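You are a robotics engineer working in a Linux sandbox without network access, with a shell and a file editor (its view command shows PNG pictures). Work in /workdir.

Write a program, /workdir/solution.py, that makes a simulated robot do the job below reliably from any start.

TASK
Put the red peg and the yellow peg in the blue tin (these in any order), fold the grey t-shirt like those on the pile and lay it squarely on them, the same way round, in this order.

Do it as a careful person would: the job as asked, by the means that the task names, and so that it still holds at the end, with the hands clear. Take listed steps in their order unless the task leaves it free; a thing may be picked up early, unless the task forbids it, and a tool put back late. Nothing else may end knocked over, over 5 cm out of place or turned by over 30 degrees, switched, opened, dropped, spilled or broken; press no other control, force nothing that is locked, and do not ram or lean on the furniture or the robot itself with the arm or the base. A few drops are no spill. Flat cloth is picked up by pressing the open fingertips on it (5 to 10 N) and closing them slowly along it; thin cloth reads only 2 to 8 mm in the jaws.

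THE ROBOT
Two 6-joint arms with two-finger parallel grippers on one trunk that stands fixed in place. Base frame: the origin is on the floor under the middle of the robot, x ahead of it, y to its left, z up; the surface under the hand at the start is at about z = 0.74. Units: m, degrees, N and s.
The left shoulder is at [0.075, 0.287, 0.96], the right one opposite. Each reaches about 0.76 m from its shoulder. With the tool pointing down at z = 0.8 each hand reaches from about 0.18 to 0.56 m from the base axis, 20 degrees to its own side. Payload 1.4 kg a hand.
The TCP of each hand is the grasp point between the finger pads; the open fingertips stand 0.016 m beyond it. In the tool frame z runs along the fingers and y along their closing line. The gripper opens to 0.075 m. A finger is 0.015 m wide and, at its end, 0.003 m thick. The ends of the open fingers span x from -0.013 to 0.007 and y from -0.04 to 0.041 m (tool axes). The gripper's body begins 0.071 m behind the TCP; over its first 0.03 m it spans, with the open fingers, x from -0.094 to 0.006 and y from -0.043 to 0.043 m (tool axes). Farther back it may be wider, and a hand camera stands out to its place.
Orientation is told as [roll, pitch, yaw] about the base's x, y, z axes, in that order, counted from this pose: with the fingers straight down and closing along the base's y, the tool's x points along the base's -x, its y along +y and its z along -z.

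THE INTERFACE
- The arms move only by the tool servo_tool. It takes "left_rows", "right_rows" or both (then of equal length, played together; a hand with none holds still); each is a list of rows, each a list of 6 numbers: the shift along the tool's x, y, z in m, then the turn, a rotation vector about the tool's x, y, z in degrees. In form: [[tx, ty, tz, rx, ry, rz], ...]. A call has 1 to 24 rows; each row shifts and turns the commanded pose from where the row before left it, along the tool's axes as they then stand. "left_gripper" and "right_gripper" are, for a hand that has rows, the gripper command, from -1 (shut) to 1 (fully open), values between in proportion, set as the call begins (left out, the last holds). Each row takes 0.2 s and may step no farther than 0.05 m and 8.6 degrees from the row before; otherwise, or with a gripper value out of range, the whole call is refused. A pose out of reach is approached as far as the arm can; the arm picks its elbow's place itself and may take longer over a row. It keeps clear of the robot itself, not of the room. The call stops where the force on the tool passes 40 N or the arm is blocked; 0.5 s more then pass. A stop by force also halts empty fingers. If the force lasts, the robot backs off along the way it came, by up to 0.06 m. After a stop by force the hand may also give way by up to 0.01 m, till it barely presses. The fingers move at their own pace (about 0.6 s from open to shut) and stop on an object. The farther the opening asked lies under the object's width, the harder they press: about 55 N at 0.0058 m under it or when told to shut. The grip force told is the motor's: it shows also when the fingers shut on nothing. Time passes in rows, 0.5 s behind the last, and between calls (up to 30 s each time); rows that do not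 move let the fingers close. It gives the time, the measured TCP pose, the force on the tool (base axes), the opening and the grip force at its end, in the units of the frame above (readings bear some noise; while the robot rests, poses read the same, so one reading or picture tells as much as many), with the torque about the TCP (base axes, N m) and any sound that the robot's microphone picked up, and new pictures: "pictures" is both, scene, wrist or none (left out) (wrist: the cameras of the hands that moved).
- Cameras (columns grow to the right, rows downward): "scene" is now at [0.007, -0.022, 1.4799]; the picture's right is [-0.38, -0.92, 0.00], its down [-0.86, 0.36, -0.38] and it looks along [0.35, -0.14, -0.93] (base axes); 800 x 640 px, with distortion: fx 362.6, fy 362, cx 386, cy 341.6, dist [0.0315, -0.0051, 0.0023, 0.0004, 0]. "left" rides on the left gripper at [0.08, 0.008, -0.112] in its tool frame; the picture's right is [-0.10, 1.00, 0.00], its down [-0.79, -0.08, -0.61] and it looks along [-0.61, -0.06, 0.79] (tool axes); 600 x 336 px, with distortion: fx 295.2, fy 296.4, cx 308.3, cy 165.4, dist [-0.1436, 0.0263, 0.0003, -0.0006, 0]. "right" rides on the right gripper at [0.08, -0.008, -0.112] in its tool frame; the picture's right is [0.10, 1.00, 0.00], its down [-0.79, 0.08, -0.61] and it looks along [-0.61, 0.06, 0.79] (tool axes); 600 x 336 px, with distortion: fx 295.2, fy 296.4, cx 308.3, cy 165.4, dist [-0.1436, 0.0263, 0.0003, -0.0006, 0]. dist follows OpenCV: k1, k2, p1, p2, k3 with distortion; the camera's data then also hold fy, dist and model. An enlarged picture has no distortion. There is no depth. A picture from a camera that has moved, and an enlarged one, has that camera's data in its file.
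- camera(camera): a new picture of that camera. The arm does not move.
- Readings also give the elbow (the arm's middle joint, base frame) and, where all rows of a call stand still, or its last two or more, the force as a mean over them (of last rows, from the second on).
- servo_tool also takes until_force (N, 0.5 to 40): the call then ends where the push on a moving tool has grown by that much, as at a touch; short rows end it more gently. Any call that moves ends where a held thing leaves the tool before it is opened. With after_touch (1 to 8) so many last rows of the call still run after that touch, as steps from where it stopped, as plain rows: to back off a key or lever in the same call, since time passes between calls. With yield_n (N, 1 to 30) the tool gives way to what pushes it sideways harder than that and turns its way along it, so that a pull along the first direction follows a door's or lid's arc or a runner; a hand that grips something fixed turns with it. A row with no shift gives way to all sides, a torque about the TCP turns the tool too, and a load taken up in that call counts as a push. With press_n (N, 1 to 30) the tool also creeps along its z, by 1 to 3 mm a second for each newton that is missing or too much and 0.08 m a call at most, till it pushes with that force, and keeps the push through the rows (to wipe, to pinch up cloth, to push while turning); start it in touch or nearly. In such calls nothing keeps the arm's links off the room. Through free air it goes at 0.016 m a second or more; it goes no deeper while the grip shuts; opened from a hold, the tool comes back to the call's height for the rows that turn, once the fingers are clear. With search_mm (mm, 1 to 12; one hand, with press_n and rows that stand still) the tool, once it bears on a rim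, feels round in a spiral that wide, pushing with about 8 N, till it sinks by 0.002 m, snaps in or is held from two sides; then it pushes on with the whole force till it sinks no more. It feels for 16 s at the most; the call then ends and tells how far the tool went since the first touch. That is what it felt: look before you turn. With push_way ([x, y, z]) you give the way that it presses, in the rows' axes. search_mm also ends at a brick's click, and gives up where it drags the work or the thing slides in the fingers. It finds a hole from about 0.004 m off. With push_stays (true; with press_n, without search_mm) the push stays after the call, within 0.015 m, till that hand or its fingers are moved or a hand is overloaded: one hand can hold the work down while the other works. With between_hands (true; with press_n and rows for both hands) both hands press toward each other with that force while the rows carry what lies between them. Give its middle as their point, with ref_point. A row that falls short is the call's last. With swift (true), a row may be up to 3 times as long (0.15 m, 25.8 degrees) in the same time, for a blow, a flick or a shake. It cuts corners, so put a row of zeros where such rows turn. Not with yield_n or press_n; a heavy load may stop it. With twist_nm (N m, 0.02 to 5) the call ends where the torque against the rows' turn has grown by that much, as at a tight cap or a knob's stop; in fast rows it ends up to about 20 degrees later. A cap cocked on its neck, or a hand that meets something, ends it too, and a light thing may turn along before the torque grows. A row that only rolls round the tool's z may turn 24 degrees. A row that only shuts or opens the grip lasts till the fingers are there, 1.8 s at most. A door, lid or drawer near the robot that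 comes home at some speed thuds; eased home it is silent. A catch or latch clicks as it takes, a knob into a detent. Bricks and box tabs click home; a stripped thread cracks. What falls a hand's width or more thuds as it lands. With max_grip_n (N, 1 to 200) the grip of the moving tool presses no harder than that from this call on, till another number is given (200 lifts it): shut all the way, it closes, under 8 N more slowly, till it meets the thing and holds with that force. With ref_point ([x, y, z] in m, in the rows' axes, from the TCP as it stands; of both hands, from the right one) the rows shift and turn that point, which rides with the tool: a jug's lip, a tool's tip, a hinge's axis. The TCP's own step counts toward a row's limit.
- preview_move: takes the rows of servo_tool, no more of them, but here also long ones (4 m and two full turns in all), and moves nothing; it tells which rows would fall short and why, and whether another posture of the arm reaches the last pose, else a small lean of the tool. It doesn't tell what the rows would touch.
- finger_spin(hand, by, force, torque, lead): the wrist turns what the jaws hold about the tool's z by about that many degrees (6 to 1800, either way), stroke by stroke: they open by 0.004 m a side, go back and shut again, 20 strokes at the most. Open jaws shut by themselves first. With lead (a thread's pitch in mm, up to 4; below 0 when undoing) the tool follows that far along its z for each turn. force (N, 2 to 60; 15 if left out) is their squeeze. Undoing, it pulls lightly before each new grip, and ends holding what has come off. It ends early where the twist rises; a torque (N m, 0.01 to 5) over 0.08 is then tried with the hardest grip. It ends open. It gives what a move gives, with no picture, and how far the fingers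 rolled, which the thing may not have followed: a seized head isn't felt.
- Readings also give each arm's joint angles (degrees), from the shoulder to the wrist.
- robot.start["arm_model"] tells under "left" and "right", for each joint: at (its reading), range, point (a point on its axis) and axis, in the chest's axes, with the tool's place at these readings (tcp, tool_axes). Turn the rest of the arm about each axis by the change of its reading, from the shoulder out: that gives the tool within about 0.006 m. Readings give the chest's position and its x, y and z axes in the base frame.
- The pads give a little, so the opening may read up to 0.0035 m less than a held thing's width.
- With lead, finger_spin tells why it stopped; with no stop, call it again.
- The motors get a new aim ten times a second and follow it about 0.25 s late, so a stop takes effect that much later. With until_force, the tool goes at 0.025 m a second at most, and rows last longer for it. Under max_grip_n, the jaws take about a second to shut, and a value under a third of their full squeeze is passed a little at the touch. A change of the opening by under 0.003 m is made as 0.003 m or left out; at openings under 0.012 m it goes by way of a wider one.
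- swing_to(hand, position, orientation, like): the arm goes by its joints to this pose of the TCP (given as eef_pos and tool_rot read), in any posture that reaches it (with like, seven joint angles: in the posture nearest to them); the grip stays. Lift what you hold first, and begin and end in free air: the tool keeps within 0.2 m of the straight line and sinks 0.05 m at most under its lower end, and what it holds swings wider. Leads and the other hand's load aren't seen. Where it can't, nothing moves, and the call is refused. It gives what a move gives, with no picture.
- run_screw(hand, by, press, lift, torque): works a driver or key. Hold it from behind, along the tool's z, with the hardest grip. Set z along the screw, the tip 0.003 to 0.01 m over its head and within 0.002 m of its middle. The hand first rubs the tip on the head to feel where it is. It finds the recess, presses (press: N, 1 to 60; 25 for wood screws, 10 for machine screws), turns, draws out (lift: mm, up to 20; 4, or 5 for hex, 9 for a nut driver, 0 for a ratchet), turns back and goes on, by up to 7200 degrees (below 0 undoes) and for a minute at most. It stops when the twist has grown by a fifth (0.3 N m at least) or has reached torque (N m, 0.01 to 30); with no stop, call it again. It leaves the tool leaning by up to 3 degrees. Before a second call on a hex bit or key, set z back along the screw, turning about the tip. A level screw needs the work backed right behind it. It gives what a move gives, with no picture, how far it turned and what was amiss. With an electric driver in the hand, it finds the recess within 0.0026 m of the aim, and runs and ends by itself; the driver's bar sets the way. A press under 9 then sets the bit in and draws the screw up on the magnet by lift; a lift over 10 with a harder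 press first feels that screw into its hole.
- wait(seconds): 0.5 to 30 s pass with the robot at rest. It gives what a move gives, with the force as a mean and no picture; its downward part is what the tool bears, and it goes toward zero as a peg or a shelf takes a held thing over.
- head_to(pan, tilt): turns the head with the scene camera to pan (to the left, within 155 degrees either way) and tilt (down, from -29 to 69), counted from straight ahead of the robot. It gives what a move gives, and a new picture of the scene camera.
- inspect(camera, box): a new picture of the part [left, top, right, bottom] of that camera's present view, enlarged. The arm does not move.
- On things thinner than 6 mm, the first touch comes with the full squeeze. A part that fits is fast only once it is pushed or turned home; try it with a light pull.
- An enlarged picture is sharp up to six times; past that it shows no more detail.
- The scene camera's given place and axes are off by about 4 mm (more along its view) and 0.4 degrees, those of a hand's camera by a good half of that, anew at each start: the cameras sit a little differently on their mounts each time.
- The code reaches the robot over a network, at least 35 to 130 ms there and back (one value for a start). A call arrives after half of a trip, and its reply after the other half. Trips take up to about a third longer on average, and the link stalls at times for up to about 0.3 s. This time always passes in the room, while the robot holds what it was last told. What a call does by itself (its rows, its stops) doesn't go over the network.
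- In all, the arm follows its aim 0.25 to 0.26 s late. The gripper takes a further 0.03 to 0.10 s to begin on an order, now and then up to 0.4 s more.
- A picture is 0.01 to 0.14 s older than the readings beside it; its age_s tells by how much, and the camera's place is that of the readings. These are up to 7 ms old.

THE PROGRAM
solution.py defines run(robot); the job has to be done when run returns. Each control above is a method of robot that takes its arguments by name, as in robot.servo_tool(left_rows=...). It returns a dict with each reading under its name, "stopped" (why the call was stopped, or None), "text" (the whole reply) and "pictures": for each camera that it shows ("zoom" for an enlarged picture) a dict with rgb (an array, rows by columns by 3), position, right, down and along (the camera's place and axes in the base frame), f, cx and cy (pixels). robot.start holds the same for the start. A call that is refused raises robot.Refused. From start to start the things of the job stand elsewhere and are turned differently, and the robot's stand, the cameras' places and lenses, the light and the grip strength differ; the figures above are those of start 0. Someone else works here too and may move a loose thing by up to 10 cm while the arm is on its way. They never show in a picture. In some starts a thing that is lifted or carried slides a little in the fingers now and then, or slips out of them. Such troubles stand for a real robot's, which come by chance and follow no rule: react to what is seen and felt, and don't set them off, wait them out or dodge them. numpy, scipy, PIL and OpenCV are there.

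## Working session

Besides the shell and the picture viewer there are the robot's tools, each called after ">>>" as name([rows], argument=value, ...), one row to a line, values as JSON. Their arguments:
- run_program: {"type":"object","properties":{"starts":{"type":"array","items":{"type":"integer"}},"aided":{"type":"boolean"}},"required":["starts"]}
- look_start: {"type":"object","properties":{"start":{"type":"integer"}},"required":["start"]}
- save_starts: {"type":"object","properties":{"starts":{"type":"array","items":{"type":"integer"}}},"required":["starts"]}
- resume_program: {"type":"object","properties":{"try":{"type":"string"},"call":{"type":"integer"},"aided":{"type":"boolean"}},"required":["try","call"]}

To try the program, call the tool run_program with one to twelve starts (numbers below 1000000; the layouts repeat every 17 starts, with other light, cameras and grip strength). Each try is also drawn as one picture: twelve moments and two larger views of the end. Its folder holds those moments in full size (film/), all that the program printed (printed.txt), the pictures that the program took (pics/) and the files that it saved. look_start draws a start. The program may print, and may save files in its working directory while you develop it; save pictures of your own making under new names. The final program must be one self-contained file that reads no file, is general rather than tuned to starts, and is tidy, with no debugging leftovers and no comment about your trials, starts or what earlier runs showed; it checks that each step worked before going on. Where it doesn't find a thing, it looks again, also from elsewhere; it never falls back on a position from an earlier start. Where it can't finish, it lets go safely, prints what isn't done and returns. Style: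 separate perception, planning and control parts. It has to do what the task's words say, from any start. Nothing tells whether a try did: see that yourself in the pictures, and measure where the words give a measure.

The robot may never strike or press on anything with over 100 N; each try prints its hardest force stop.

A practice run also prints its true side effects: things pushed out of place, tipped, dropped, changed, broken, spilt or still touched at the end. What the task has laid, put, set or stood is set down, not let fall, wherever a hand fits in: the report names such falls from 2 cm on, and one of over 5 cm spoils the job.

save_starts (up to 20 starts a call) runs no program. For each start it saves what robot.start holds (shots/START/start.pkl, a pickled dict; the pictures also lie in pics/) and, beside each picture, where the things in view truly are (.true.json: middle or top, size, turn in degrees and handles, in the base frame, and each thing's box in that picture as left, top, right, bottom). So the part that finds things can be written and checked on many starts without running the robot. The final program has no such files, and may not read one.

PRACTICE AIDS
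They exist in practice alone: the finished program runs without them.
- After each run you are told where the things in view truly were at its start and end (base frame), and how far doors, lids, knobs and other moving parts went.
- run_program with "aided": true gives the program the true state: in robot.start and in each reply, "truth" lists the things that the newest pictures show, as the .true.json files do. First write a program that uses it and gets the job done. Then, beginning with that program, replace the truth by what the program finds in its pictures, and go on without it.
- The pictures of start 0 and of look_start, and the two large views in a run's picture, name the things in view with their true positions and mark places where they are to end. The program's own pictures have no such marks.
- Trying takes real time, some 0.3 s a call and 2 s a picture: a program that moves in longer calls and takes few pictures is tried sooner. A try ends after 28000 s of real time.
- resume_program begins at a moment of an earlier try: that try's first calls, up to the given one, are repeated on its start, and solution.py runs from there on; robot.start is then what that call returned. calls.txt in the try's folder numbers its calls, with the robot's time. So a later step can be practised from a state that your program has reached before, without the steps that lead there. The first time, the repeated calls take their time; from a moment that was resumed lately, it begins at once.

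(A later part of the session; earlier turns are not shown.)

```bash
cd /workdir && cat src/3_plan.py
```

```text
# ======================================================================================
# Planning
# ======================================================================================

UPPER_ARM, FOREARM, ELBOW_OFFSET = 0.264, 0.2522, 13.8
WRIST_LINK, WRIST_TO_TCP = 0.074, np.array([0.044, 0, 0.1663])
# The outermost points of a hand in its tool frame: its camera, then its body's corners.
HAND_CORNERS = np.array([(x, side * y, z) for x, y, z in
                         ((0.097, 0.01, -0.128), (-0.092, 0.061, -0.061), (0.005, 0.061, -0.059))
                         for side in (-1, 1)])
HAND_CAMERA, CAMERA_RADIUS = np.array([0.08, 0, -0.112]), 0.035
WRIST_ROOM = 0.145          # between a wrist and the other arm
TRAVEL_HEIGHT = 0.85
GOOD_MARGIN = 10


def azimuth(hand, point):
    return heading(np.asarray(point)[:2] - SHOULDER[hand][:2])


def sag(hand, tip):
    """How far a stretched arm hangs below its readings."""
    return np.array([0, 0, -0.03 * max(0.0, distance(tip, SHOULDER[hand]) - 0.3)])


def grid(*ranges):
    return [values.ravel() for values in np.meshgrid(*ranges, indexing="ij")]


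def reach_margin(hand, tcp, axes):
    """The degrees left to the nearest joint stop; 1.7 mm left to full stretch count as one."""
    wrist = tcp - axes @ WRIST_TO_TCP - SHOULDER[hand]
    radius = np.linalg.norm(wrist[..., :2], axis=-1)
    outward = at_height(wrist[..., :2] / radius[..., None], 0)
    fingers, back = axes[..., 2], -axes[..., 0]
    pitch = np.arctan2(-(fingers * outward).sum(-1), -fingers[..., 2])
    sideways = np.arcsin(np.clip(np.cross(outward, fingers)[..., 2], -1, 1))
    ahead = np.cos(pitch)[..., None] * outward - np.sin(pitch)[..., None] * [0, 0, 1]
    roll = np.arctan2((back * np.cross(ahead, fingers)).sum(-1), (back * ahead).sum(-1))
    out, up = radius + WRIST_LINK * np.sin(pitch) - 0.02, wrist[..., 2] + WRIST_LINK * np.cos(pitch)
    span = np.hypot(out, up)

    def angle_between(a, b, opposite):
        return np.arccos(np.clip((a * a + b * b - opposite ** 2) / (2 * a * b), -1, 1))

    shoulder = np.degrees(np.arctan2(out, up) - angle_between(UPPER_ARM, span, FOREARM))
    elbow = 180 - np.degrees(angle_between(UPPER_ARM, FOREARM, span)) + ELBOW_OFFSET
    bend = 180 + np.degrees(pitch) - shoulder - elbow
    return np.min([600 * (UPPER_ARM + FOREARM - span), 175 - elbow, 88 - np.abs(bend),
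                   88 - np.abs(np.degrees(sideways)), 118 - np.abs(np.degrees(roll))], axis=0)


def hand_corners(tcp, axes):
    return tcp[..., None, :] + np.einsum("...ij,kj->...ki", axes, HAND_CORNERS)


def plate_clearance(tcp, axes):
    x, y, z = np.moveaxis(hand_corners(tcp, axes), -1, 0)
    return np.max([x - PLATE_FRONT, z - PLATE_TOP, np.abs(y) - PLATE_HALF_WIDTH], axis=0).min(axis=-1)


def table_clearance(tcp, axes):
    camera = (tcp + axes @ HAND_CAMERA)[..., 2] - CAMERA_RADIUS
    return np.minimum(camera, hand_corners(tcp, axes)[..., 2].min(axis=-1) - 0.012) - TABLE


def shortfall(hand, tcp, axes, margin=GOOD_MARGIN):
    """By how much poses miss being well within reach and clear all round; zero if they don't."""
    clearance = np.minimum(plate_clearance(tcp, axes) - 0.014, table_clearance(tcp, axes))
    return 1.5 * np.maximum(0, margin - reach_margin(hand, tcp, axes)) + 1000 * np.maximum(0, -clearance)


def hand_pose(hand, tip, yaw, tilt, roll=0.0, level=False, partner=None, under=None):
    """The workable pose with the fingertips at tip that is nearest to these angles.

    With level, the roll is kept, so that both fingertips meet the cloth. With partner, the
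    place of the other hand's fingertips, the hand keeps to its own half of the room between.
    With under, the pose of the other hand, the wrist keeps clear of the arm that reaches past.
    """
    tip = np.asarray(tip, float)
    turns, tilts, rolls = grid(np.arange(-45, 46, 5), np.arange(-24, 49, 2),
                               [0] if level else np.arange(-32, 33, 4))
    axes = tool_axes(yaw + turns, tilt + tilts, roll + rolls)
    tcp = tip - tip_offset(axes)
    cost = (turns / 12) ** 2 + (tilts / 12) ** 2 + (rolls / 10) ** 2 + shortfall(hand, tcp, axes)
    if partner is not None:
        across = (hand_corners(tcp, axes) - tip)[..., :2] @ direction(heading(partner[:2] - tip[:2]))
        cost += 1000 * np.maximum(0, across.max(axis=1) - distance(partner, tip) / 2)
    if under is not None:
        arm = Frame(SHOULDER[OTHER[hand]][:2], azimuth(OTHER[hand], under.tcp - under.axes @ WRIST_TO_TCP))
        cost += 1000 * np.maximum(0, WRIST_ROOM - SIDE[hand] * arm.to_own(tcp - axes @ WRIST_TO_TCP)[:, 1])
    return Pose(tip, axes[np.argmin(cost)])


def within_reach(hand, pose):
    """The pose, drawn towards the shoulder and away from the plate as far as needed."""
    inward = -0.004 * at_height(direction(azimuth(hand, pose.tip)), 0)
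    while distance(pose.tip, SHOULDER[hand]) > 0.3 and reach_margin(hand, pose.tcp, pose.axes) < 3:
        pose = pose.shifted(inward)
    while plate_clearance(pose.tcp, pose.axes) < 0.01:
        pose = pose.shifted([0.003, 0, 0.002])
    return pose


def route(hand, start, goal, height=TRAVEL_HEIGHT, steps=8):
    """A way up to a free height, round the shoulder without swinging wide, and down to the goal."""
    def polar(pose):
        bearing = azimuth(hand, pose.tip)
        yaw, tilt, roll = pose.angles
        return np.array([bearing, distance(pose.tip, SHOULDER[hand]), max(pose.tip[2], height),
                         wrap(yaw - bearing), tilt, roll])

    poses, side = [], SIDE[hand]
    widest = max(side * start.tip[1], side * goal.tip[1], 0.45)
    for bearing, radius, z, yaw, tilt, roll in np.linspace(polar(start), polar(goal), steps + 1):
        outward = side * direction(bearing)[1]
        if outward > 0:
            radius = min(radius, (widest - side * SHOULDER[hand][1]) / outward)
        tip = at_height(SHOULDER[hand][:2] + radius * direction(bearing), z)
        poses.append(within_reach(hand, Pose(tip, tool_axes(bearing + yaw, tilt, roll))))
    return poses + [goal]


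# Where the arms hide nothing from the scene camera.
PARKED = {"left": Pose(np.array([0.25, 0.42, 0.985]), tool_axes(20, 10)),
          "right": Pose(np.array([0.07, -0.57, 0.965]), tool_axes(-88, 10))}


# ---------------------------------------------------------------------------- pegs

@dataclass(frozen=True)
class HeldPeg:
    """A peg's middle and its axes (along, across, up), in the tool frame."""
    middle: np.ndarray
    axes: np.ndarray

    @staticmethod
    def taken(peg, ground, pose):
        yaw = pose.angles[0]
        along = direction(yaw + wrap(peg.yaw - yaw, 180))
        lengthwise = at_height(direction(yaw), 0)
        reach = (peg.origin - pose.tcp[:2]) @ along
        middle = reach * lengthwise + [0, 0, ground + PEG_SIZE[2] / 2 - pose.tcp[2]]
        axes = np.array([lengthwise, np.cross([0, 0, 1], lengthwise), [0, 0, 1]])
        return HeldPeg(middle @ pose.axes, axes @ pose.axes)

    @property
    def corners(self):
        signs = np.transpose(grid((-1, 1), (-1, 1), (-1, 1)))
        return self.middle + (signs * PEG_SIZE / 2) @ self.axes

    def slid(self, by):
        return HeldPeg(self.middle + by * self.axes[0], self.axes)


def plan_peg_grasp(hand, peg, ground, tin, yaw=None):
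    """A grasp across the peg; the farther the tin, the flatter, and the nearer to one end.

    With yaw, the hand keeps to that way round if it can.
    """
    far = distance(tin.origin, SHOULDER[hand])
    tilt = np.interp(far, [0.5, 0.6, 0.7], [10, 22, 36])
    from_middle = np.interp(far, [0.6, 0.75], [0, 0.025])
    yaws, tilts, rolls = grid((peg.yaw, peg.yaw + 180), np.arange(0, 61, 2), np.arange(-20, 21, 4))
    axes = tool_axes(yaws, tilts, rolls)
    fingers = axes[:, :, 2]
    beyond = fingers[:, :2] * (PEG_SIZE[2] / 2 - 0.003) / -fingers[:, 2:]
    tips = at_height(peg.origin - from_middle * direction(yaws).T + beyond, ground + 0.003)
    tcp = tips - tip_offset(axes)
    wanted = azimuth(hand, peg.origin) if yaw is None else yaw
    best = np.argmin(((tilts - tilt) / 12) ** 2 + (rolls / 5) ** 2 + (wrap(yaws - wanted) / 60) ** 2
                     + shortfall(hand, tcp, axes) + shortfall(hand, tcp + [0, 0, 0.04], axes, 2))
    return Pose(tips[best], axes[best])


def plan_peg_release(hand, tin, held, lane):
    """The pose that brings the held peg lowest and clearest into the tin; lane picks its half."""
    turns, tilts, nearer, aside = grid(np.arange(-45, 46, 5), np.arange(8, 65, 2),
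                                       np.arange(0, 0.03, 0.004), np.arange(0, 0.017, 0.004))
    yaws = azimuth(hand, tin.origin) + turns
    axes = tool_axes(yaws, tilts)
    along, across = direction(yaws).T, direction(yaws + 90).T
    spots = tin.origin - nearer[:, None] * along + lane * aside[:, None] * across
    footprint = np.stack([spots + a * PEG_SIZE[0] / 2 * along + b * PEG_SIZE[1] / 2 * across
                          for a in (-1, 1) for b in (-1, 1)], axis=1)
    room = (TIN_INSIDE / 2 - np.abs(tin.to_own(footprint))).min(axis=(1, 2))

    fingers = np.transpose(grid([0.007], [-0.016, 0.016], np.arange(0.016, -0.07, -0.006)))
    tcp = at_height(spots, TIN_FLOOR) - axes @ held.middle
    points = tcp[:, None] + np.einsum("nij,kj->nki", axes, np.vstack([held.corners, fingers]))
    inside = (np.abs(tin.to_own(points)) < TIN_INSIDE / 2 - 0.002).all(axis=-1)
    fall = (np.where(inside, TIN_FLOOR, TIN_RIM) + 0.004 - points[..., 2]).max(axis=1)
    fall += np.maximum(0, -0.008 - table_clearance(tcp + fall[:, None] * [0, 0, 1], axes))
    tcp[:, 2] += fall
    stretch = 1.7 * np.maximum(0, 3.6 - reach_margin(hand, tcp, axes))
    best = np.argmax(1000 * (np.minimum(room, 0.013) + 0.25 * aside - 0.15 * fall) - stretch)
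    return Pose(tcp[best] + tip_offset(axes[best]) - 0.005 * at_height(along[best], 0), axes[best])


def plan_tin_lookout(hand, tin, release):
    """A pose over the tin's near side from which the hand's camera sees the tin round the fingers."""
    yaw, tilt, _ = release.angles
    back = min(0.05 * np.tan(np.radians(min(tilt + 30, 80))), 0.125)
    return hand_pose(hand, at_height(tin.origin - back * direction(yaw), TIN_RIM + 0.035), yaw, tilt - 3)


# ---------------------------------------------------------------------------- folding

# Where the sides are pinched, in the shirt's frame (left side).
SLEEVE_GRIP, HEM_GRIP = np.array([0.37, 0.268]), np.array([0.026, 0.178])
SIDE_OPENING, SHOULDER_OPENING, CORNER_OPENING = 0.034, 0.036, 0.055
DRAG_POSES, FOLD_ANGLES = 3, (90, 120, 150, 170)
SHOULDER_REACH = 0.6        # the x up to which the hands can take the shoulders


def plan_work_place(shirt, tin):
    """Where the shirt is to lie for folding: both hands reach both sides, clear of the tin."""
    fold = FOLDED_SIZE[1] / 2
    sleeve_v = SLEEVE_GRIP[1] - 0.02 - 2 * fold
    reached = (("left", (SLEEVE_GRIP[0], -sleeve_v)), ("left", HEM_GRIP * [1, -1]),
               ("right", (SLEEVE_GRIP[0], sleeve_v)))
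    nearest = max(PLATE_FRONT + 0.065, shirt.origin[0] - 0.02)
    options = []
    for x, y in zip(*grid(nearest + np.arange(0, 0.021, 0.005), np.arange(-0.2, 0.1, 0.005))):
        place = Frame(np.array([x, y]), 0.0)
        cost = sum(max(0, distance(place.to_base(point), SHOULDER[hand]) - 0.58) ** 2
                   for hand, point in reached)
        pull = place.origin - shirt.origin
        cost += 3 * max(0, 2.2 * pull[0] - pull[1]) ** 2     # a pull at the side must go sideways
        if tin is not None:
            corners = place.to_own(tin_shell(tin))
            strip = Box(np.array([SHIRT_LENGTH / 2 - 0.01, -0.2]), 0, np.array([SHIRT_LENGTH - 0.02, 0.4 + 2 * fold]))
            cost += 100 * max(0, 0.025 - signed_distance(strip.polygon, corners).min()) ** 2
        options.append((cost, place))
    return min(options, key=lambda option: option[0])[1]


def hanging_loss(height, tautness=0.12):
    """How much nearer than its length a dragged cloth's edge is when it is held that high."""
    length = np.sqrt(height ** 2 + 2 * tautness * height)
    return length - tautness * np.arcsinh(length / tautness)


def held_spot(frame, pinch, opening, middle):
    """The spot that a pinch holds, in a frame: what lay under the finger nearer the cloth's middle."""
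    way = direction(pinch.angles[0] + 90)
    return frame.to_own(pinch.tip[:2] + opening / 2 * way * np.sign(way @ (middle - pinch.tip[:2])))


def pinch_attempts(pose, inward):
    """A pinch, then others farther in on the cloth with the hand leant a little either way."""
    yaw, tilt, roll = pose.angles
    inner_finger = np.sign(direction(yaw + 90) @ inward[:2])
    return [Pose(pose.tip + deeper * inward, tool_axes(yaw, tilt, roll - lean * inner_finger))
            for deeper, lean in ((0, 0), (0.004, 3), (0.01, -2))]


def flap_arc(shirt, held, fold_v, lowest):
    """The points through which a held spot of the shirt passes over the fold line."""
    radius = held[1] - fold_v
    return [at_height(shirt.to_base([held[0], fold_v + radius * direction(angle)[0]]),
                      TABLE + max(lowest, 0.006 + 0.87 * abs(radius) * direction(angle)[1])) for angle in FOLD_ANGLES]


def hand_path(hand, tips, first, last, under=None):
    """Poses through tips, with the hand's angles going over from first to last."""
    angles = np.linspace(first, last, len(tips) + 1)[1:]
    return [hand_pose(hand, tip, *wanted, under=other)
            for tip, wanted, other in zip(tips, angles, under or [None] * len(tips))]


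def plan_side_pinches(shirt, hand):
    """The pinches on that hand's side of the shirt: the other hand's at the hem, its own at the sleeve."""
    sign = SIDE[hand]
    hem_angles, inset = {"left": ((0, -25), (0, 0)), "right": ((-50, 25), (-0.003, 0.006))}[hand]
    sleeve_tip, hem_tip = at_height(shirt.to_base(np.array([SLEEVE_GRIP - V["grip"], HEM_GRIP - inset]) * [1, sign]), TABLE)
    sleeve = hand_pose(hand, sleeve_tip, V["yaw"] * sign, 22, level=True)
    return {OTHER[hand]: hand_pose(OTHER[hand], hem_tip, *hem_angles, level=True, under=sleeve), hand: sleeve}


def plan_side_fold(shirt, place, side, pinches, folds):
    """Lift a side, drag the shirt to its place by it, and fold it in at the v of hem and sleeve."""
    sign, middle = SIDE[side], shirt.to_base([SHIRT_LENGTH / 2, 0])
    sleeve_angles = ((-5 * sign, 28, 0), (-30 * sign, 40, 0))
    if side == "left":
        hem_angles, tautening = ((5, -10, 30), (5, -12, 38)), 0.007
    else:
        yaw = pinches["left"].angles[0]
        hem_angles, tautening = V["hem"] or ((yaw, 35, 0), (yaw, 42, -10)), 0.013
    paths = {}
    for hand, fold, height, loss, shift, (dragging, laying) in (
            (side, folds[1], 0.115, 0.021, tautening, sleeve_angles),
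            (OTHER[side], folds[0], 0.04, 0.004, 0.002, hem_angles)):
        held = held_spot(shirt, pinches[hand], SIDE_OPENING, middle) + [shift, 0]
        start = pinches[hand].tip[:2] - sign * hanging_loss(height) * shirt.axes[1]
        drag = at_height(np.linspace(start, place.to_base(held - [0, sign * loss]), DRAG_POSES), TABLE + height)
        path = []
        for tips, first, last in ((drag, pinches[hand].angles, dragging),
                                  (flap_arc(place, held, fold, 0.023), dragging, laying)):
            under = paths[side][len(path):] if hand == "left" != side else None
            path += hand_path(hand, tips, first, last, under)
        paths[hand] = path
    return paths


def plan_laying_back(hand, path, now, outward):
    """The way back along a side fold's path from where a hand has got to, to lay the side out flat."""
    reached = int(np.argmin([np.linalg.norm(pose.tip - now.tip) for pose in path]))
    back = path[DRAG_POSES - 1:reached][::-1] or [now]
    tip = back[-1].tip[:2] + hanging_loss(max(0, back[-1].tip[2] - TABLE)) * outward
    return back + [hand_pose(hand, at_height(tip, TABLE + 0.012), *back[-1].angles[:2])]


def plan_pull_nearer(strip, outline):
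    """The right hand's stroke, near the hem, that brings the shoulders within reach; None if they are."""
    shift = max(corner[0] for corner in shoulder_corners(strip, outline).values()) - SHOULDER_REACH
    if shift < 0.015:
        return None
    shift = np.array([-shift - 0.008, 0])
    hem = strip.corner((-1, 0))
    start = hem + max(0.06, PLATE_FRONT + 0.075 - shift[0] - hem[0]) * strip.axes[0]
    end = hand_pose("right", at_height(start + shift, TABLE + 0.006), strip.yaw, -10, level=True)
    return {"right": [end.shifted(at_height(-shift, 0)), end]}


def shoulder_corners(strip, outline):
    return {hand: outline.extreme(direction(strip.yaw + 55 * side)) for hand, side in SIDE.items()}


def edge_pinch(hand, point, outward, tilt, inside=0.012, lean=7, partner=None):
    """A pinch over a thick edge: one finger on the table outside it and one on the cloth."""
    bearing = azimuth(hand, point)
    yaw = bearing + wrap(heading(outward) + 90 - bearing, 180)
    outer_finger = np.sign(direction(yaw + 90) @ outward)
    tip = at_height(point - inside * outward, TABLE + 0.008)
    return hand_pose(hand, tip, yaw, tilt, -lean * outer_finger, level=True, partner=partner)


def plan_shoulder_pinches(strip, outline):
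    corners = shoulder_corners(strip, outline)
    return {hand: edge_pinch(hand, corners[hand] - 0.014 * side * strip.axes[1],
                             direction(strip.yaw + 17 * side), 25, 0.002, 2, corners[OTHER[hand]])
            for hand, side in SIDE.items()}


def plan_both_hands(frame, profile, half_span, angles):
    """Paths side by side along a frame's u; profile and the left hand's angles go by waypoint."""
    return {hand: [hand_pose(hand, at_height(frame.to_base([u, side * half_span]), z),
                             side * yaw + frame.yaw, tilt, side * roll,
                             partner=frame.to_base([u, -side * half_span]))
                   for (u, z), (yaw, tilt, roll) in zip(profile, angles)]
            for hand, side in SIDE.items()}


def plan_turning_stroke(bundle, goal):
    """Both hands' poses as they press near opposite corners and turn the bundle to goal."""
    turn = goal.yaw - bundle.yaw
    way = [Frame(origin, bundle.yaw + turn * share)
           for origin, share in zip(np.linspace(bundle.origin, goal.origin, 5), np.linspace(0, 1, 5))]
    spots = np.transpose(grid((-1, 1), (-1, 1))) * (bundle.size / 2 - [0.045, 0.035])
    left = max(spots, key=lambda spot: way[2].to_base(spot)[1])
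    paths = {}
    for hand, spot in (("left", left), ("right", -left)):
        yaw = azimuth(hand, way[2].to_base(spot)) - way[2].yaw
        paths[hand] = [hand_pose(hand, at_height(place.to_base(spot * spread), TABLE + 0.012), yaw + place.yaw, 10,
                                 partner=place.to_base(-spot))
                       for place, spread in zip(way, (1, 1.03, 1.04, 1.04, 1.04))]
    return paths


def trailing_yaw(bundle, lever, way):
    """A bundle's yaw once it has been drawn through way, by the spot at lever from its centre."""
    yaw, inertia = bundle.yaw, (bundle.size ** 2).sum() / 12 + lever @ lever
    for step in np.repeat(np.diff(way, axis=0) / 10, 10, axis=0):
        arm = Frame(np.zeros(2), yaw).to_base(lever)
        yaw += np.degrees((arm[0] * step[1] - arm[1] * step[0]) / inertia)
    return yaw


def plan_drawing_on(hand, bundle, outline, pile, pinch):
    """The way of the held corner, bent so that the bundle comes to trail square on the pile."""
    held = held_spot(bundle, pinch, CORNER_OPENING, bundle.origin)
    lever = held - bundle.to_own(outline.middle)
    start, end = bundle.to_base(held), pile.to_base(held - [(pile.size[0] - bundle.size[0]) / 4, 0])
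    pull = direction(pile.yaw + heading(lever))
    bends = [end - 0.6 * distance(start, end) * pull + aside * direction(heading(pull) + 90)
             for aside in np.arange(-0.04, 0.041, 0.004)]
    bend = min(bends, key=lambda bend: abs(wrap(trailing_yaw(bundle, lever, [start, bend, end]) - pile.yaw)))
    tips = [at_height(place, PILE_TOP + height) for place, height in (
        (pinch.tip[:2] + 0.02 * pull, 0.022), (bend, 0.054), ((bend + end) / 2, 0.085),
        (end - 0.012 * pull, 0.085), (end + 0.003 * pull, 0.02))]
    return hand_path(hand, tips, pinch.angles, (heading(pull) + 90, 25, 8)), pull
```

```bash
cd /workdir && cat src/4_act.py src/5_job.py
```

```text
# ======================================================================================
# Control
# ======================================================================================

STRAIGHT_UP = np.array([0, 0, 0.008])


class Arms:
    """Moves the hands. Poses are true ones: the readings' known error is allowed for."""

    MOST_ROWS = 24

    def __init__(self, robot):
        self.robot, self.reply = robot, robot.start
        self.error = {hand: np.zeros(3) for hand in SIDE}

    def reading(self, hand):
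        roll, pitch, yaw = self.reply[hand + "_tool_rot"]
        axes = tool_axes(yaw, -pitch, roll)
        return Pose(np.array(self.reply[hand + "_eef_pos"]) + tip_offset(axes), axes)

    def pose(self, hand):
        read = self.reading(hand)
        return read.shifted(self.error[hand] + sag(hand, read.tip))

    def opening(self, hand):
        return self.reply[hand + "_grip_width"]

    def holds(self, hand):
        return self.opening(hand) > 0.0004 and self.reply[hand + "_grasp_force"] > 4.5

    def correct(self, hand, shift):
        """Take note that the fingertips truly lie that far from where they are read."""
        read = self.reading(hand)
        self.error[hand] = shift - sag(hand, read.tip)

    def workable(self, hand, pose):
        """The pose, leant as far as it takes to stay within reach with the readings' error."""
        read = pose.shifted(-at_height(self.error[hand], 0))
        if shortfall(hand, read.tcp, read.axes, GOOD_MARGIN - 3) < 1:
            return pose
        return Pose(pose.tip, hand_pose(hand, read.tip, *pose.angles, level=True).axes)

    def look(self, hand):
        return Picture(self.robot.camera(camera=hand)["pictures"][hand])

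    def _play(self, rows, grips, **options):
        """Play the rows; tell how many were done before one fell short."""
        grips = {hand + "_gripper": float(np.clip(2 * width / FULL_OPENING - 1, -1, 1))
                 for hand, width in (grips or {}).items()}
        count = len(next(iter(rows.values())))
        for first in range(0, count, self.MOST_ROWS):
            part = {hand + "_rows": rows[hand][first:first + self.MOST_ROWS] for hand in rows}
            self.reply = self.robot.servo_tool(**part, **grips, **options)
            stopped = self.reply["stopped"]
            if stopped and "left the tool" in stopped:
                return count
            if stopped:
                raise Setback(f"a move was stopped ({stopped})")
            short = re.search(r"as far as the arm can: row (\d+)", self.reply["text"])
            if short:
                return first + int(short.group(1)) - 1
        return count

    def _rows(self, stages, step, turn):
        """The rows from where the hands have got to through the stages, and each row's stage."""
        now = {hand: self.reading(hand) for hand in stages[0]}
        rows, stage_of_row = {hand: [] for hand in now}, []
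        for index, stage in enumerate(stages):
            goals = {hand: goal.shifted(-self.error[hand] - sag(hand, goal.tip))
                     for hand, goal in stage.items()}
            count = int(np.ceil(max(max(np.linalg.norm(goal.tcp - now[hand].tcp) / step,
                                        np.linalg.norm(now[hand].turn_to(goal)) / turn, 1)
                                    for hand, goal in goals.items())))
            for hand, goal in goals.items():
                poses = [now[hand].towards(goal, share) for share in np.linspace(0, 1, count + 1)]
                rows[hand] += [np.r_[(b.tcp - a.tcp) @ a.axes, a.turn_to(b)].tolist()
                               for a, b in zip(poses, poses[1:])]
            stage_of_row += [index] * count
            now = goals
        return rows, stage_of_row

    def follow(self, paths, step=0.025, turn=7.0, grips=None, rest=0, must_arrive=True, **options):
        """Move the hands through their poses together; a pose that they can't reach is left out."""
        stages = [dict(zip(paths, goals)) for goals in zip(*paths.values())]
        while stages:
            rows, stage_of_row = self._rows(stages, step, turn)
            done = self._play({hand: rows[hand] + [[0] * 6] * rest for hand in rows}, grips, **options)
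            stages = stages[stage_of_row[done] + 1:] if done < len(stage_of_row) else []
        for hand, path in paths.items():
            if must_arrive and np.linalg.norm(self.pose(hand).tip - path[-1].tip) > 0.04:
                raise Setback(f"the {hand} hand did not get where it was sent")

    def go(self, goals, **options):
        self.follow({hand: [goal] for hand, goal in goals.items()}, **options)

    def settle(self, goals):
        """Take out what the soft joints have left of the way to the goals."""
        if any(np.linalg.norm(self.pose(hand).tip - goal.tip) > 0.003 for hand, goal in goals.items()):
            self.go(goals)

    def stay(self, hands, rows=1, grips=None, **options):
        self._play({hand: [[0] * 6] * rows for hand in hands}, grips, **options)

    def travel(self, goals, height=TRAVEL_HEIGHT, step=0.04, grips=None):
        paths = {hand: route(hand, self.pose(hand), goal, height) for hand, goal in goals.items()}
        self.follow(paths, step=step, turn=8.0, grips=grips)

    def park(self):
        self.error = {hand: np.zeros(3) for hand in SIDE}
        away = {hand: pose for hand, pose in PARKED.items()
                if np.linalg.norm(self.pose(hand).tip - pose.tip) > 0.03}
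        if not away:
            return
        try:
            self.travel(away)
        except Setback:
            for hand, pose in away.items():
                self.go({hand: self.pose(hand).shifted([0.02, 0, 0.04])}, must_arrive=False)
                self.travel({hand: pose})

    def pressing(self, hand, force):
        """The options of a call that keeps the hand pressed down."""
        return {"press_n": force, "push_way": (-self.reading(hand).axes[2]).tolist()}

    def touch_down(self, hand, pose, force):
        """Bring the fingertips down on what lies at the pose, till they sink no more."""
        self.go({hand: pose.raised(0.004)}, rest=3, **self.pressing(hand, force))
        for _ in range(4):
            before = self.pose(hand).tip[2]
            self.stay([hand], 2, **self.pressing(hand, force))
            if before - self.pose(hand).tip[2] < 0.003:
                return
        raise Setback(f"the {hand} hand found nothing to press on")

    def pinch(self, hand, pose, opening, ground=TABLE):
        """Press the open fingertips on cloth and close them along it; tell whether they hold."""
        pose = self.workable(hand, pose)
        self.go({hand: pose.raised(0.016)}, grips={hand: opening}, rest=1)
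        for _ in range(2):
            if distance(self.pose(hand).tip, pose.tip) > 0.004:
                self.go({hand: pose.raised(0.014)}, rest=1)
        self.touch_down(hand, pose, 7)
        self.error[hand][2] += ground + 0.003 - self.pose(hand).tip[2]
        for width in (0.03, 0.012):
            if width < opening - 0.015:
                self.stay([hand], grips={hand: width}, **self.pressing(hand, 7))
        self.stay([hand], grips={hand: 0})
        return self.holds(hand)

    def carry(self, paths, step=0.02):
        """Take the held cloth along the paths."""
        paths = {hand: [self.workable(hand, pose) for pose in path] for hand, path in paths.items()}
        self.follow(paths, step=step, grips={hand: 0 for hand in paths}, must_arrive=False)
        for hand in paths:
            if not self.holds(hand):
                raise Slip(f"the shirt slipped out of the {hand} hand")
        self.settle({hand: path[-1] for hand, path in paths.items()})

    def rise(self, shifts):
        """Shift the hands a little, each its own way, and lift them clear."""
        paths = {}
        for hand, shift in shifts.items():
            out = self.pose(hand).shifted(shift)
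            paths[hand] = [within_reach(hand, out),
                           self.workable(hand, hand_pose(hand, out.raised(0.06).tip, *out.angles))]
        self.follow(paths, must_arrive=False)

    def let_go(self, aways, opening=0.024):
        """Open the hands and draw them out of the cloth."""
        self.stay(aways, grips={hand: opening for hand in aways})
        self.rise(aways)

    def push_along(self, paths, opening, force=6, step=0.015):
        """Press the open fingertips on folded cloth and take it along the paths over the table."""
        self.travel({hand: path[0].raised(0.025) for hand, path in paths.items()},
                    grips={hand: opening for hand in paths})
        for hand, path in paths.items():
            self.touch_down(hand, path[0], force)
        offsets = {hand: self.pose(hand).tip - path[0].tip for hand, path in paths.items()}
        self.follow({hand: [pose.shifted(offsets[hand]) for pose in path[1:]] for hand, path in paths.items()},
                    step=step, turn=6.0, must_arrive=False, press_n=force)
        self.rise({hand: STRAIGHT_UP for hand in paths})

# ======================================================================================
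# The job
# ======================================================================================

class Job:
    """The steps of the job. Each looks before it acts and checks what came of it."""

    PEG_HAND = "left"

    def __init__(self, robot):
        self.arms, self.eyes = Arms(robot), Eyes(robot)
        self.tin = None         # the inside of the tin
        self.shirt = None       # the frame at the shirt's hem, while its sides are folded
        self.bundle = None      # the shirt's rectangle after that, with u towards the collar
        self.last_seen = None   # that rectangle before it was last moved
        self.pile = None

    def survey(self, name, finder, place=None, radius=0.35):
        self.arms.park()
        return self.eyes.find(name, finder, place, radius)

    # ------------------------------------------------------------------------ pegs

    def locate_tin(self):
        rough = self.tin or self.survey("blue tin", find_tin)
        self.tin = self.survey("blue tin", find_tin, rough.origin, 0.22)

    def peg_is_stowed(self, colour):
        self.locate_tin()
        return peg_is_in_tin(self.eyes.close_up(self.tin.origin, 0.15), colour, self.tin)

    def stow_peg(self, colour, lane):
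        for _ in range(4):
            if self.peg_is_stowed(colour):
                return
            try:
                self.set_peg_down(colour, self.pick_peg(colour), lane)
            except Setback as setback:
                print(f"{colour} peg: {setback}")
                self.make_safe()
        if not self.peg_is_stowed(colour):
            raise Setback(f"the {colour} peg is not in the tin")

    def locate_peg(self, colour):
        """The peg and the height at which it lies: on the table, or with an end on the tin's rim."""
        name = colour + " peg"
        peg = self.survey(name, lambda picture: find_peg(picture, colour), (self.tin.origin + [0.2, 0.1]) / 2)
        if signed_distance(self.tin.polygon, peg.origin)[0] > 0.025:
            return peg, TABLE
        ground = TIN_RIM - 0.012
        return self.survey(name, lambda picture: find_peg(picture, colour, ground), self.tin.origin, 0.15), ground

    def pick_peg(self, colour):
        hand, arms = self.PEG_HAND, self.arms
        peg, ground = self.locate_peg(colour)
        grasp = plan_peg_grasp(hand, peg, ground, self.tin)
        for _ in range(3):
            arms.travel({hand: grasp.raised(0.045)}, height=ground + 0.07, grips={hand: 0.04})
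            peg = find_peg(arms.look(hand), colour, ground)
            if peg is None:
                raise Setback("it is not under the hand")
            aimed, grasp = grasp, plan_peg_grasp(hand, peg, ground, self.tin, grasp.angles[0])
            if distance(grasp.tip, aimed.tip) < 0.025 and np.linalg.norm(aimed.turn_to(grasp)) < 25:
                break
        arms.go({hand: grasp.raised(0.02)}, rest=1)
        if ground == TABLE:
            arms.touch_down(hand, grasp, 3)
            if arms.pose(hand).tip[2] > TABLE + 0.02:
                raise Setback("a finger came down on something")
            arms.error[hand][2] += TABLE - arms.pose(hand).tip[2]
            grasp = arms.pose(hand).raised(0.004)
        arms.go({hand: grasp})
        arms.stay([hand], grips={hand: 0})
        if arms.opening(hand) < 0.005:
            raise Setback("the fingers missed it")
        return HeldPeg.taken(peg, ground, arms.pose(hand))

    def set_peg_down(self, colour, held, lane):
        hand, arms = self.PEG_HAND, self.arms
        tin = self.tin
        for _ in range(3):
            lookout = plan_tin_lookout(hand, tin, plan_peg_release(hand, tin, held, lane))
            arms.travel({hand: lookout}, height=lookout.tip[2], step=0.03)
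            picture, read = arms.look(hand), arms.reading(hand)
            if arms.opening(hand) < 0.005:
                raise Setback("it slipped out of the fingers")
            slid = peg_in_hand(picture, colour, read.tcp + read.axes @ held.middle, read.axes @ held.axes[0])
            held = held.slid(slid or 0)
            seen = tin_from_hand(picture, read.tip, tin)
            if seen is None:
                raise Setback("the tin is not ahead of the hand")
            tin, moved = seen, distance(seen.origin, tin.origin) > 0.035
            if not moved:
                break
        arms.error[hand][:2] = 0
        release = plan_peg_release(hand, tin, held, lane)
        lowest = (release.tcp + held.corners @ release.axes.T)[:, 2].min()
        above = release.raised(max(0, TIN_RIM + 0.012 - min(lowest, release.tip[2])))
        arms.go({hand: above})
        arms.go({hand: release}, step=0.012)
        arms.settle({hand: release})
        arms.stay([hand], grips={hand: arms.opening(hand) + 0.012})
        arms.go({hand: within_reach(hand, above.shifted(-0.01 * release.axes[:, 2]))})
        arms.travel({hand: lookout.raised(0.06)})

    # ------------------------------------------------------------------------ cloth

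    def take_hold(self, pinches, opening, outline, radius):
        """Pinch the cloth at these poses, after setting each hand right by what its camera shows."""
        arms = self.arms
        for hand, pose in pinches.items():
            arms.travel({hand: within_reach(hand, pose.raised(0.04))}, grips={hand: opening})
            error = hand_error(arms.look(hand), arms.reading(hand).tip, outline, radius)
            if error is not None:
                arms.correct(hand, error)
            inward = at_height(direction(heading(outline.middle - pose.tip[:2])), 0)
            if not any(arms.pinch(hand, again, opening) for again in pinch_attempts(pose, inward)):
                raise Setback(f"the {hand} hand got no hold of the shirt")

    def fold_side(self, side, outline, place, folds):
        arms, outward = self.arms, SIDE[side] * place.axes[1]
        pinches = plan_side_pinches(self.shirt, side)
        self.take_hold(pinches, SIDE_OPENING, outline, 0.4)
        paths = plan_side_fold(self.shirt, place, side, pinches, folds)
        self.shirt = place
        try:
            arms.carry(paths)
        except Slip:
            for hand in filter(arms.holds, SIDE):
                arms.rise({OTHER[hand]: STRAIGHT_UP})
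                arms.carry({hand: plan_laying_back(hand, paths[hand], arms.pose(hand), outward)})
            raise
        arms.let_go({side: at_height(-0.03 * outward, 0.003), OTHER[side]: at_height(-0.015 * outward, 0.006)})

    def fold_left_side(self):
        rough, _ = self.survey("flat shirt", find_flat_shirt)
        self.shirt, outline = self.survey("flat shirt", find_flat_shirt,
                                          rough.to_base([SHIRT_LENGTH / 2, 0]), 0.4)
        self.fold_side("left", outline, plan_work_place(self.shirt, self.tin), (0.106, 0.106))

    def fold_right_side(self):
        self.shirt, outline, left_fold = self.survey(
            "half-folded shirt", lambda picture: find_half_folded_shirt(picture, self.shirt),
            self.shirt.to_base([SHIRT_LENGTH / 2, -0.05]), 0.38)
        fold = np.interp(left_fold[1], [0.09, 0.12], [-0.11, -0.102])
        place = Frame(self.shirt.to_base([-0.01, -0.035]), self.shirt.yaw)
        self.bundle = Box(place.to_base([NECK / 2, 0]), place.yaw, np.array([NECK, FOLDED_SIZE[1]]))
        self.fold_side("right", outline, place, (-0.107, fold))

    def locate_bundle(self, z=TABLE + 3 * LAYER):
        before = self.last_seen or self.bundle
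        self.bundle, outline = self.survey(
            "folded shirt", lambda picture: find_bundle(picture, before, self.bundle, z),
            self.bundle.origin, self.bundle.size[0] / 2 + 0.16)
        self.last_seen = self.bundle
        return outline

    def pull_nearer(self):
        """Slide the strip towards the robot till the hands reach its shoulders; give its outline."""
        for _ in range(3):
            outline = self.locate_bundle(TABLE + 2 * LAYER)
            stroke = plan_pull_nearer(self.bundle, outline)
            if stroke is None:
                return outline
            self.arms.push_along(stroke, FULL_OPENING, force=6, step=0.009)
        raise Setback("the shoulders did not come within reach")

    def fold_shoulders_over(self):
        """Lift the shoulders, which draws the hem away from the robot, and lay them on the hem."""
        outline = self.pull_nearer()
        strip = self.bundle
        pinches = plan_shoulder_pinches(strip, outline)
        held = np.array([held_spot(strip, pose, SHOULDER_OPENING, strip.origin) for pose in pinches.values()])
        beyond = (outline.contour @ strip.axes[0]).max() - strip.to_base(held.mean(axis=0)) @ strip.axes[0]
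        half_span = distance(*held) / 2 + 0.005
        self.take_hold(pinches, SHOULDER_OPENING, outline, 0.25)
        start, y = np.mean([pose.tip[:2] for pose in pinches.values()], axis=0)
        lane, height, top = Frame(np.array([0, y]), 0.0), 0.22, start + 0.01
        first = np.mean([pose.angles * [side, 1, side] for pose, side in zip(pinches.values(), SIDE.values())], axis=0)
        hanging = (-70, 30, 8)
        self.arms.carry(plan_both_hands(lane, [(start - 0.01, TABLE + 0.05), (start - 0.005, TABLE + 0.14), (top, TABLE + height)],
                                   half_span, np.linspace(first, hanging, 4)[1:]), step=0.025)
        expected = Frame(lane.to_base([top - SHIRT_LENGTH + beyond + hanging_loss(height, 0.06), 0]), 0.0)
        hem = find_hem(self.eyes.close_up(expected.to_base([0.05, 0]), 0.2), expected) or expected
        end, reach = beyond - 0.008, FOLDED_SIZE[0] - beyond
        profile = [(end + reach * ahead, TABLE + 0.015 + reach * up)
                   for ahead, up in ((1, 0.9), (0.65, 0.68), (0.35, 0.42), (0.12, 0.18), (0, 0.02))]
        self.bundle = Box(hem.to_base([FOLDED_SIZE[0] / 2 - 0.005, 0]), hem.yaw + 180, FOLDED_SIZE)
        self.arms.carry(plan_both_hands(hem, profile, half_span, np.linspace(hanging, (-90, 25, 18), 5)), step=0.025)
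        self.arms.let_go({hand: at_height(-0.04 * hem.axes[0], 0.003) for hand in SIDE})

    def turn_round(self):
        """Turn the bundle on the table, with both hands pressed on it, till it lies like the pile."""
        self.locate_pile()
        for _ in range(4):
            self.locate_bundle()
            bundle = self.bundle
            turn = wrap(self.pile.yaw - bundle.yaw)
            if abs(turn) < 15:
                return
            goal = Box(np.array([0.43, -0.06]), bundle.yaw + turn / np.ceil(abs(turn) / 110), bundle.size)
            self.arms.push_along(plan_turning_stroke(bundle, goal), 0.04)
            self.bundle = goal
        raise Setback("the folded shirt did not turn round")

    def locate_pile(self):
        def finder(picture):
            return find_pile(picture, self.bundle.origin)
        rough = self.pile or self.survey("pile", finder, self.bundle.origin - [0, 0.25], 0.5)[0]
        self.pile, outline = self.survey("pile", finder, rough.origin, 0.28)
        return outline

    def bring_beside_pile(self):
        """Slide the bundle to where its diagonal is in line with the pile's."""
        hand = "right"
        self.locate_pile()
        goal = self.pile.to_base(FOLDED_SIZE + 0.01)
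        for _ in range(3):
            self.locate_bundle()
            bundle = self.bundle
            turn = wrap(self.pile.yaw - bundle.yaw)
            if distance(bundle.origin, goal) < 0.035 and abs(turn) < 12:
                return
            yaw, tilt, _ = hand_pose(hand, at_height(goal, TABLE + 0.04), azimuth(hand, goal), 10, level=True).angles
            own = self.pile.to_own(bundle.origin)
            corner = self.pile.to_base([max(own[0], FOLDED_SIZE[0]), max(own[1], FOLDED_SIZE[1] + 0.02)])
            stops = [bundle.origin, (corner + (bundle.origin + goal) / 2) / 2,
                     goal + 0.012 * direction(heading(goal - bundle.origin))]
            path = [hand_pose(hand, at_height(stop, TABLE + 0.015), yaw - turn * (1 - share), tilt, level=True)
                    for stop, share in zip(stops, (0, 0.5, 1))]
            self.arms.push_along({hand: path}, FULL_OPENING, force=7, step=0.009)
            self.bundle = Box(goal, self.pile.yaw, bundle.size)

    def draw_onto_pile(self):
        """Draw the bundle onto the pile along their common diagonal, by its near corner."""
        hand, pile = "right", self.pile
        outline = self.locate_bundle()
        bundle = self.bundle
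        outward = direction(heading(bundle.corner((-1, -1)) - bundle.origin))
        pinch = edge_pinch(hand, outline.extreme(outward), outward, 10)
        self.take_hold({hand: pinch}, CORNER_OPENING, outline, 0.2)
        path, pull = plan_drawing_on(hand, bundle, outline, pile, pinch)
        self.bundle = Box(pile.origin, pile.yaw, bundle.size)
        self.arms.carry({hand: path}, step=0.015)
        self.arms.let_go({hand: at_height(0.017 * pull, 0.008)}, opening=0.028)

    # ------------------------------------------------------------------------ all of it

    def make_safe(self):
        """Set down what the hands hold, let go of it and park."""
        arms = self.arms
        holding = [hand for hand in SIDE if arms.holds(hand) and arms.opening(hand) < 0.024]
        try:
            for hand in holding:
                pose = arms.pose(hand)
                arms.go({hand: pose.raised(min(0, TABLE + 0.02 - pose.tip[2]))})
        except Setback:
            pass
        arms.let_go({hand: STRAIGHT_UP for hand in SIDE}, opening=0.04)
        arms.park()

    def steps(self):
        return (("put the red peg in the tin", lambda: self.stow_peg("red", 1)),
                ("put the yellow peg in the tin", lambda: self.stow_peg("yellow", -1)),
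                ("fold the shirt's left side in", self.fold_left_side),
                ("fold its right side in", self.fold_right_side),
                ("fold its shoulders over", self.fold_shoulders_over),
                ("turn it round", self.turn_round),
                ("bring it beside the pile", self.bring_beside_pile),
                ("lay it on the pile", self.draw_onto_pile))


def run(robot):
    job = Job(robot)
    steps = job.steps()
    for index, (_, step) in enumerate(steps):
        try:
            step()
        except (Setback, robot.Refused) as setback:
            print(f"Stopped: {setback}. Not done: {'; '.join(name for name, _ in steps[index:])}.")
            job.make_safe()
            return
    job.arms.park()
```

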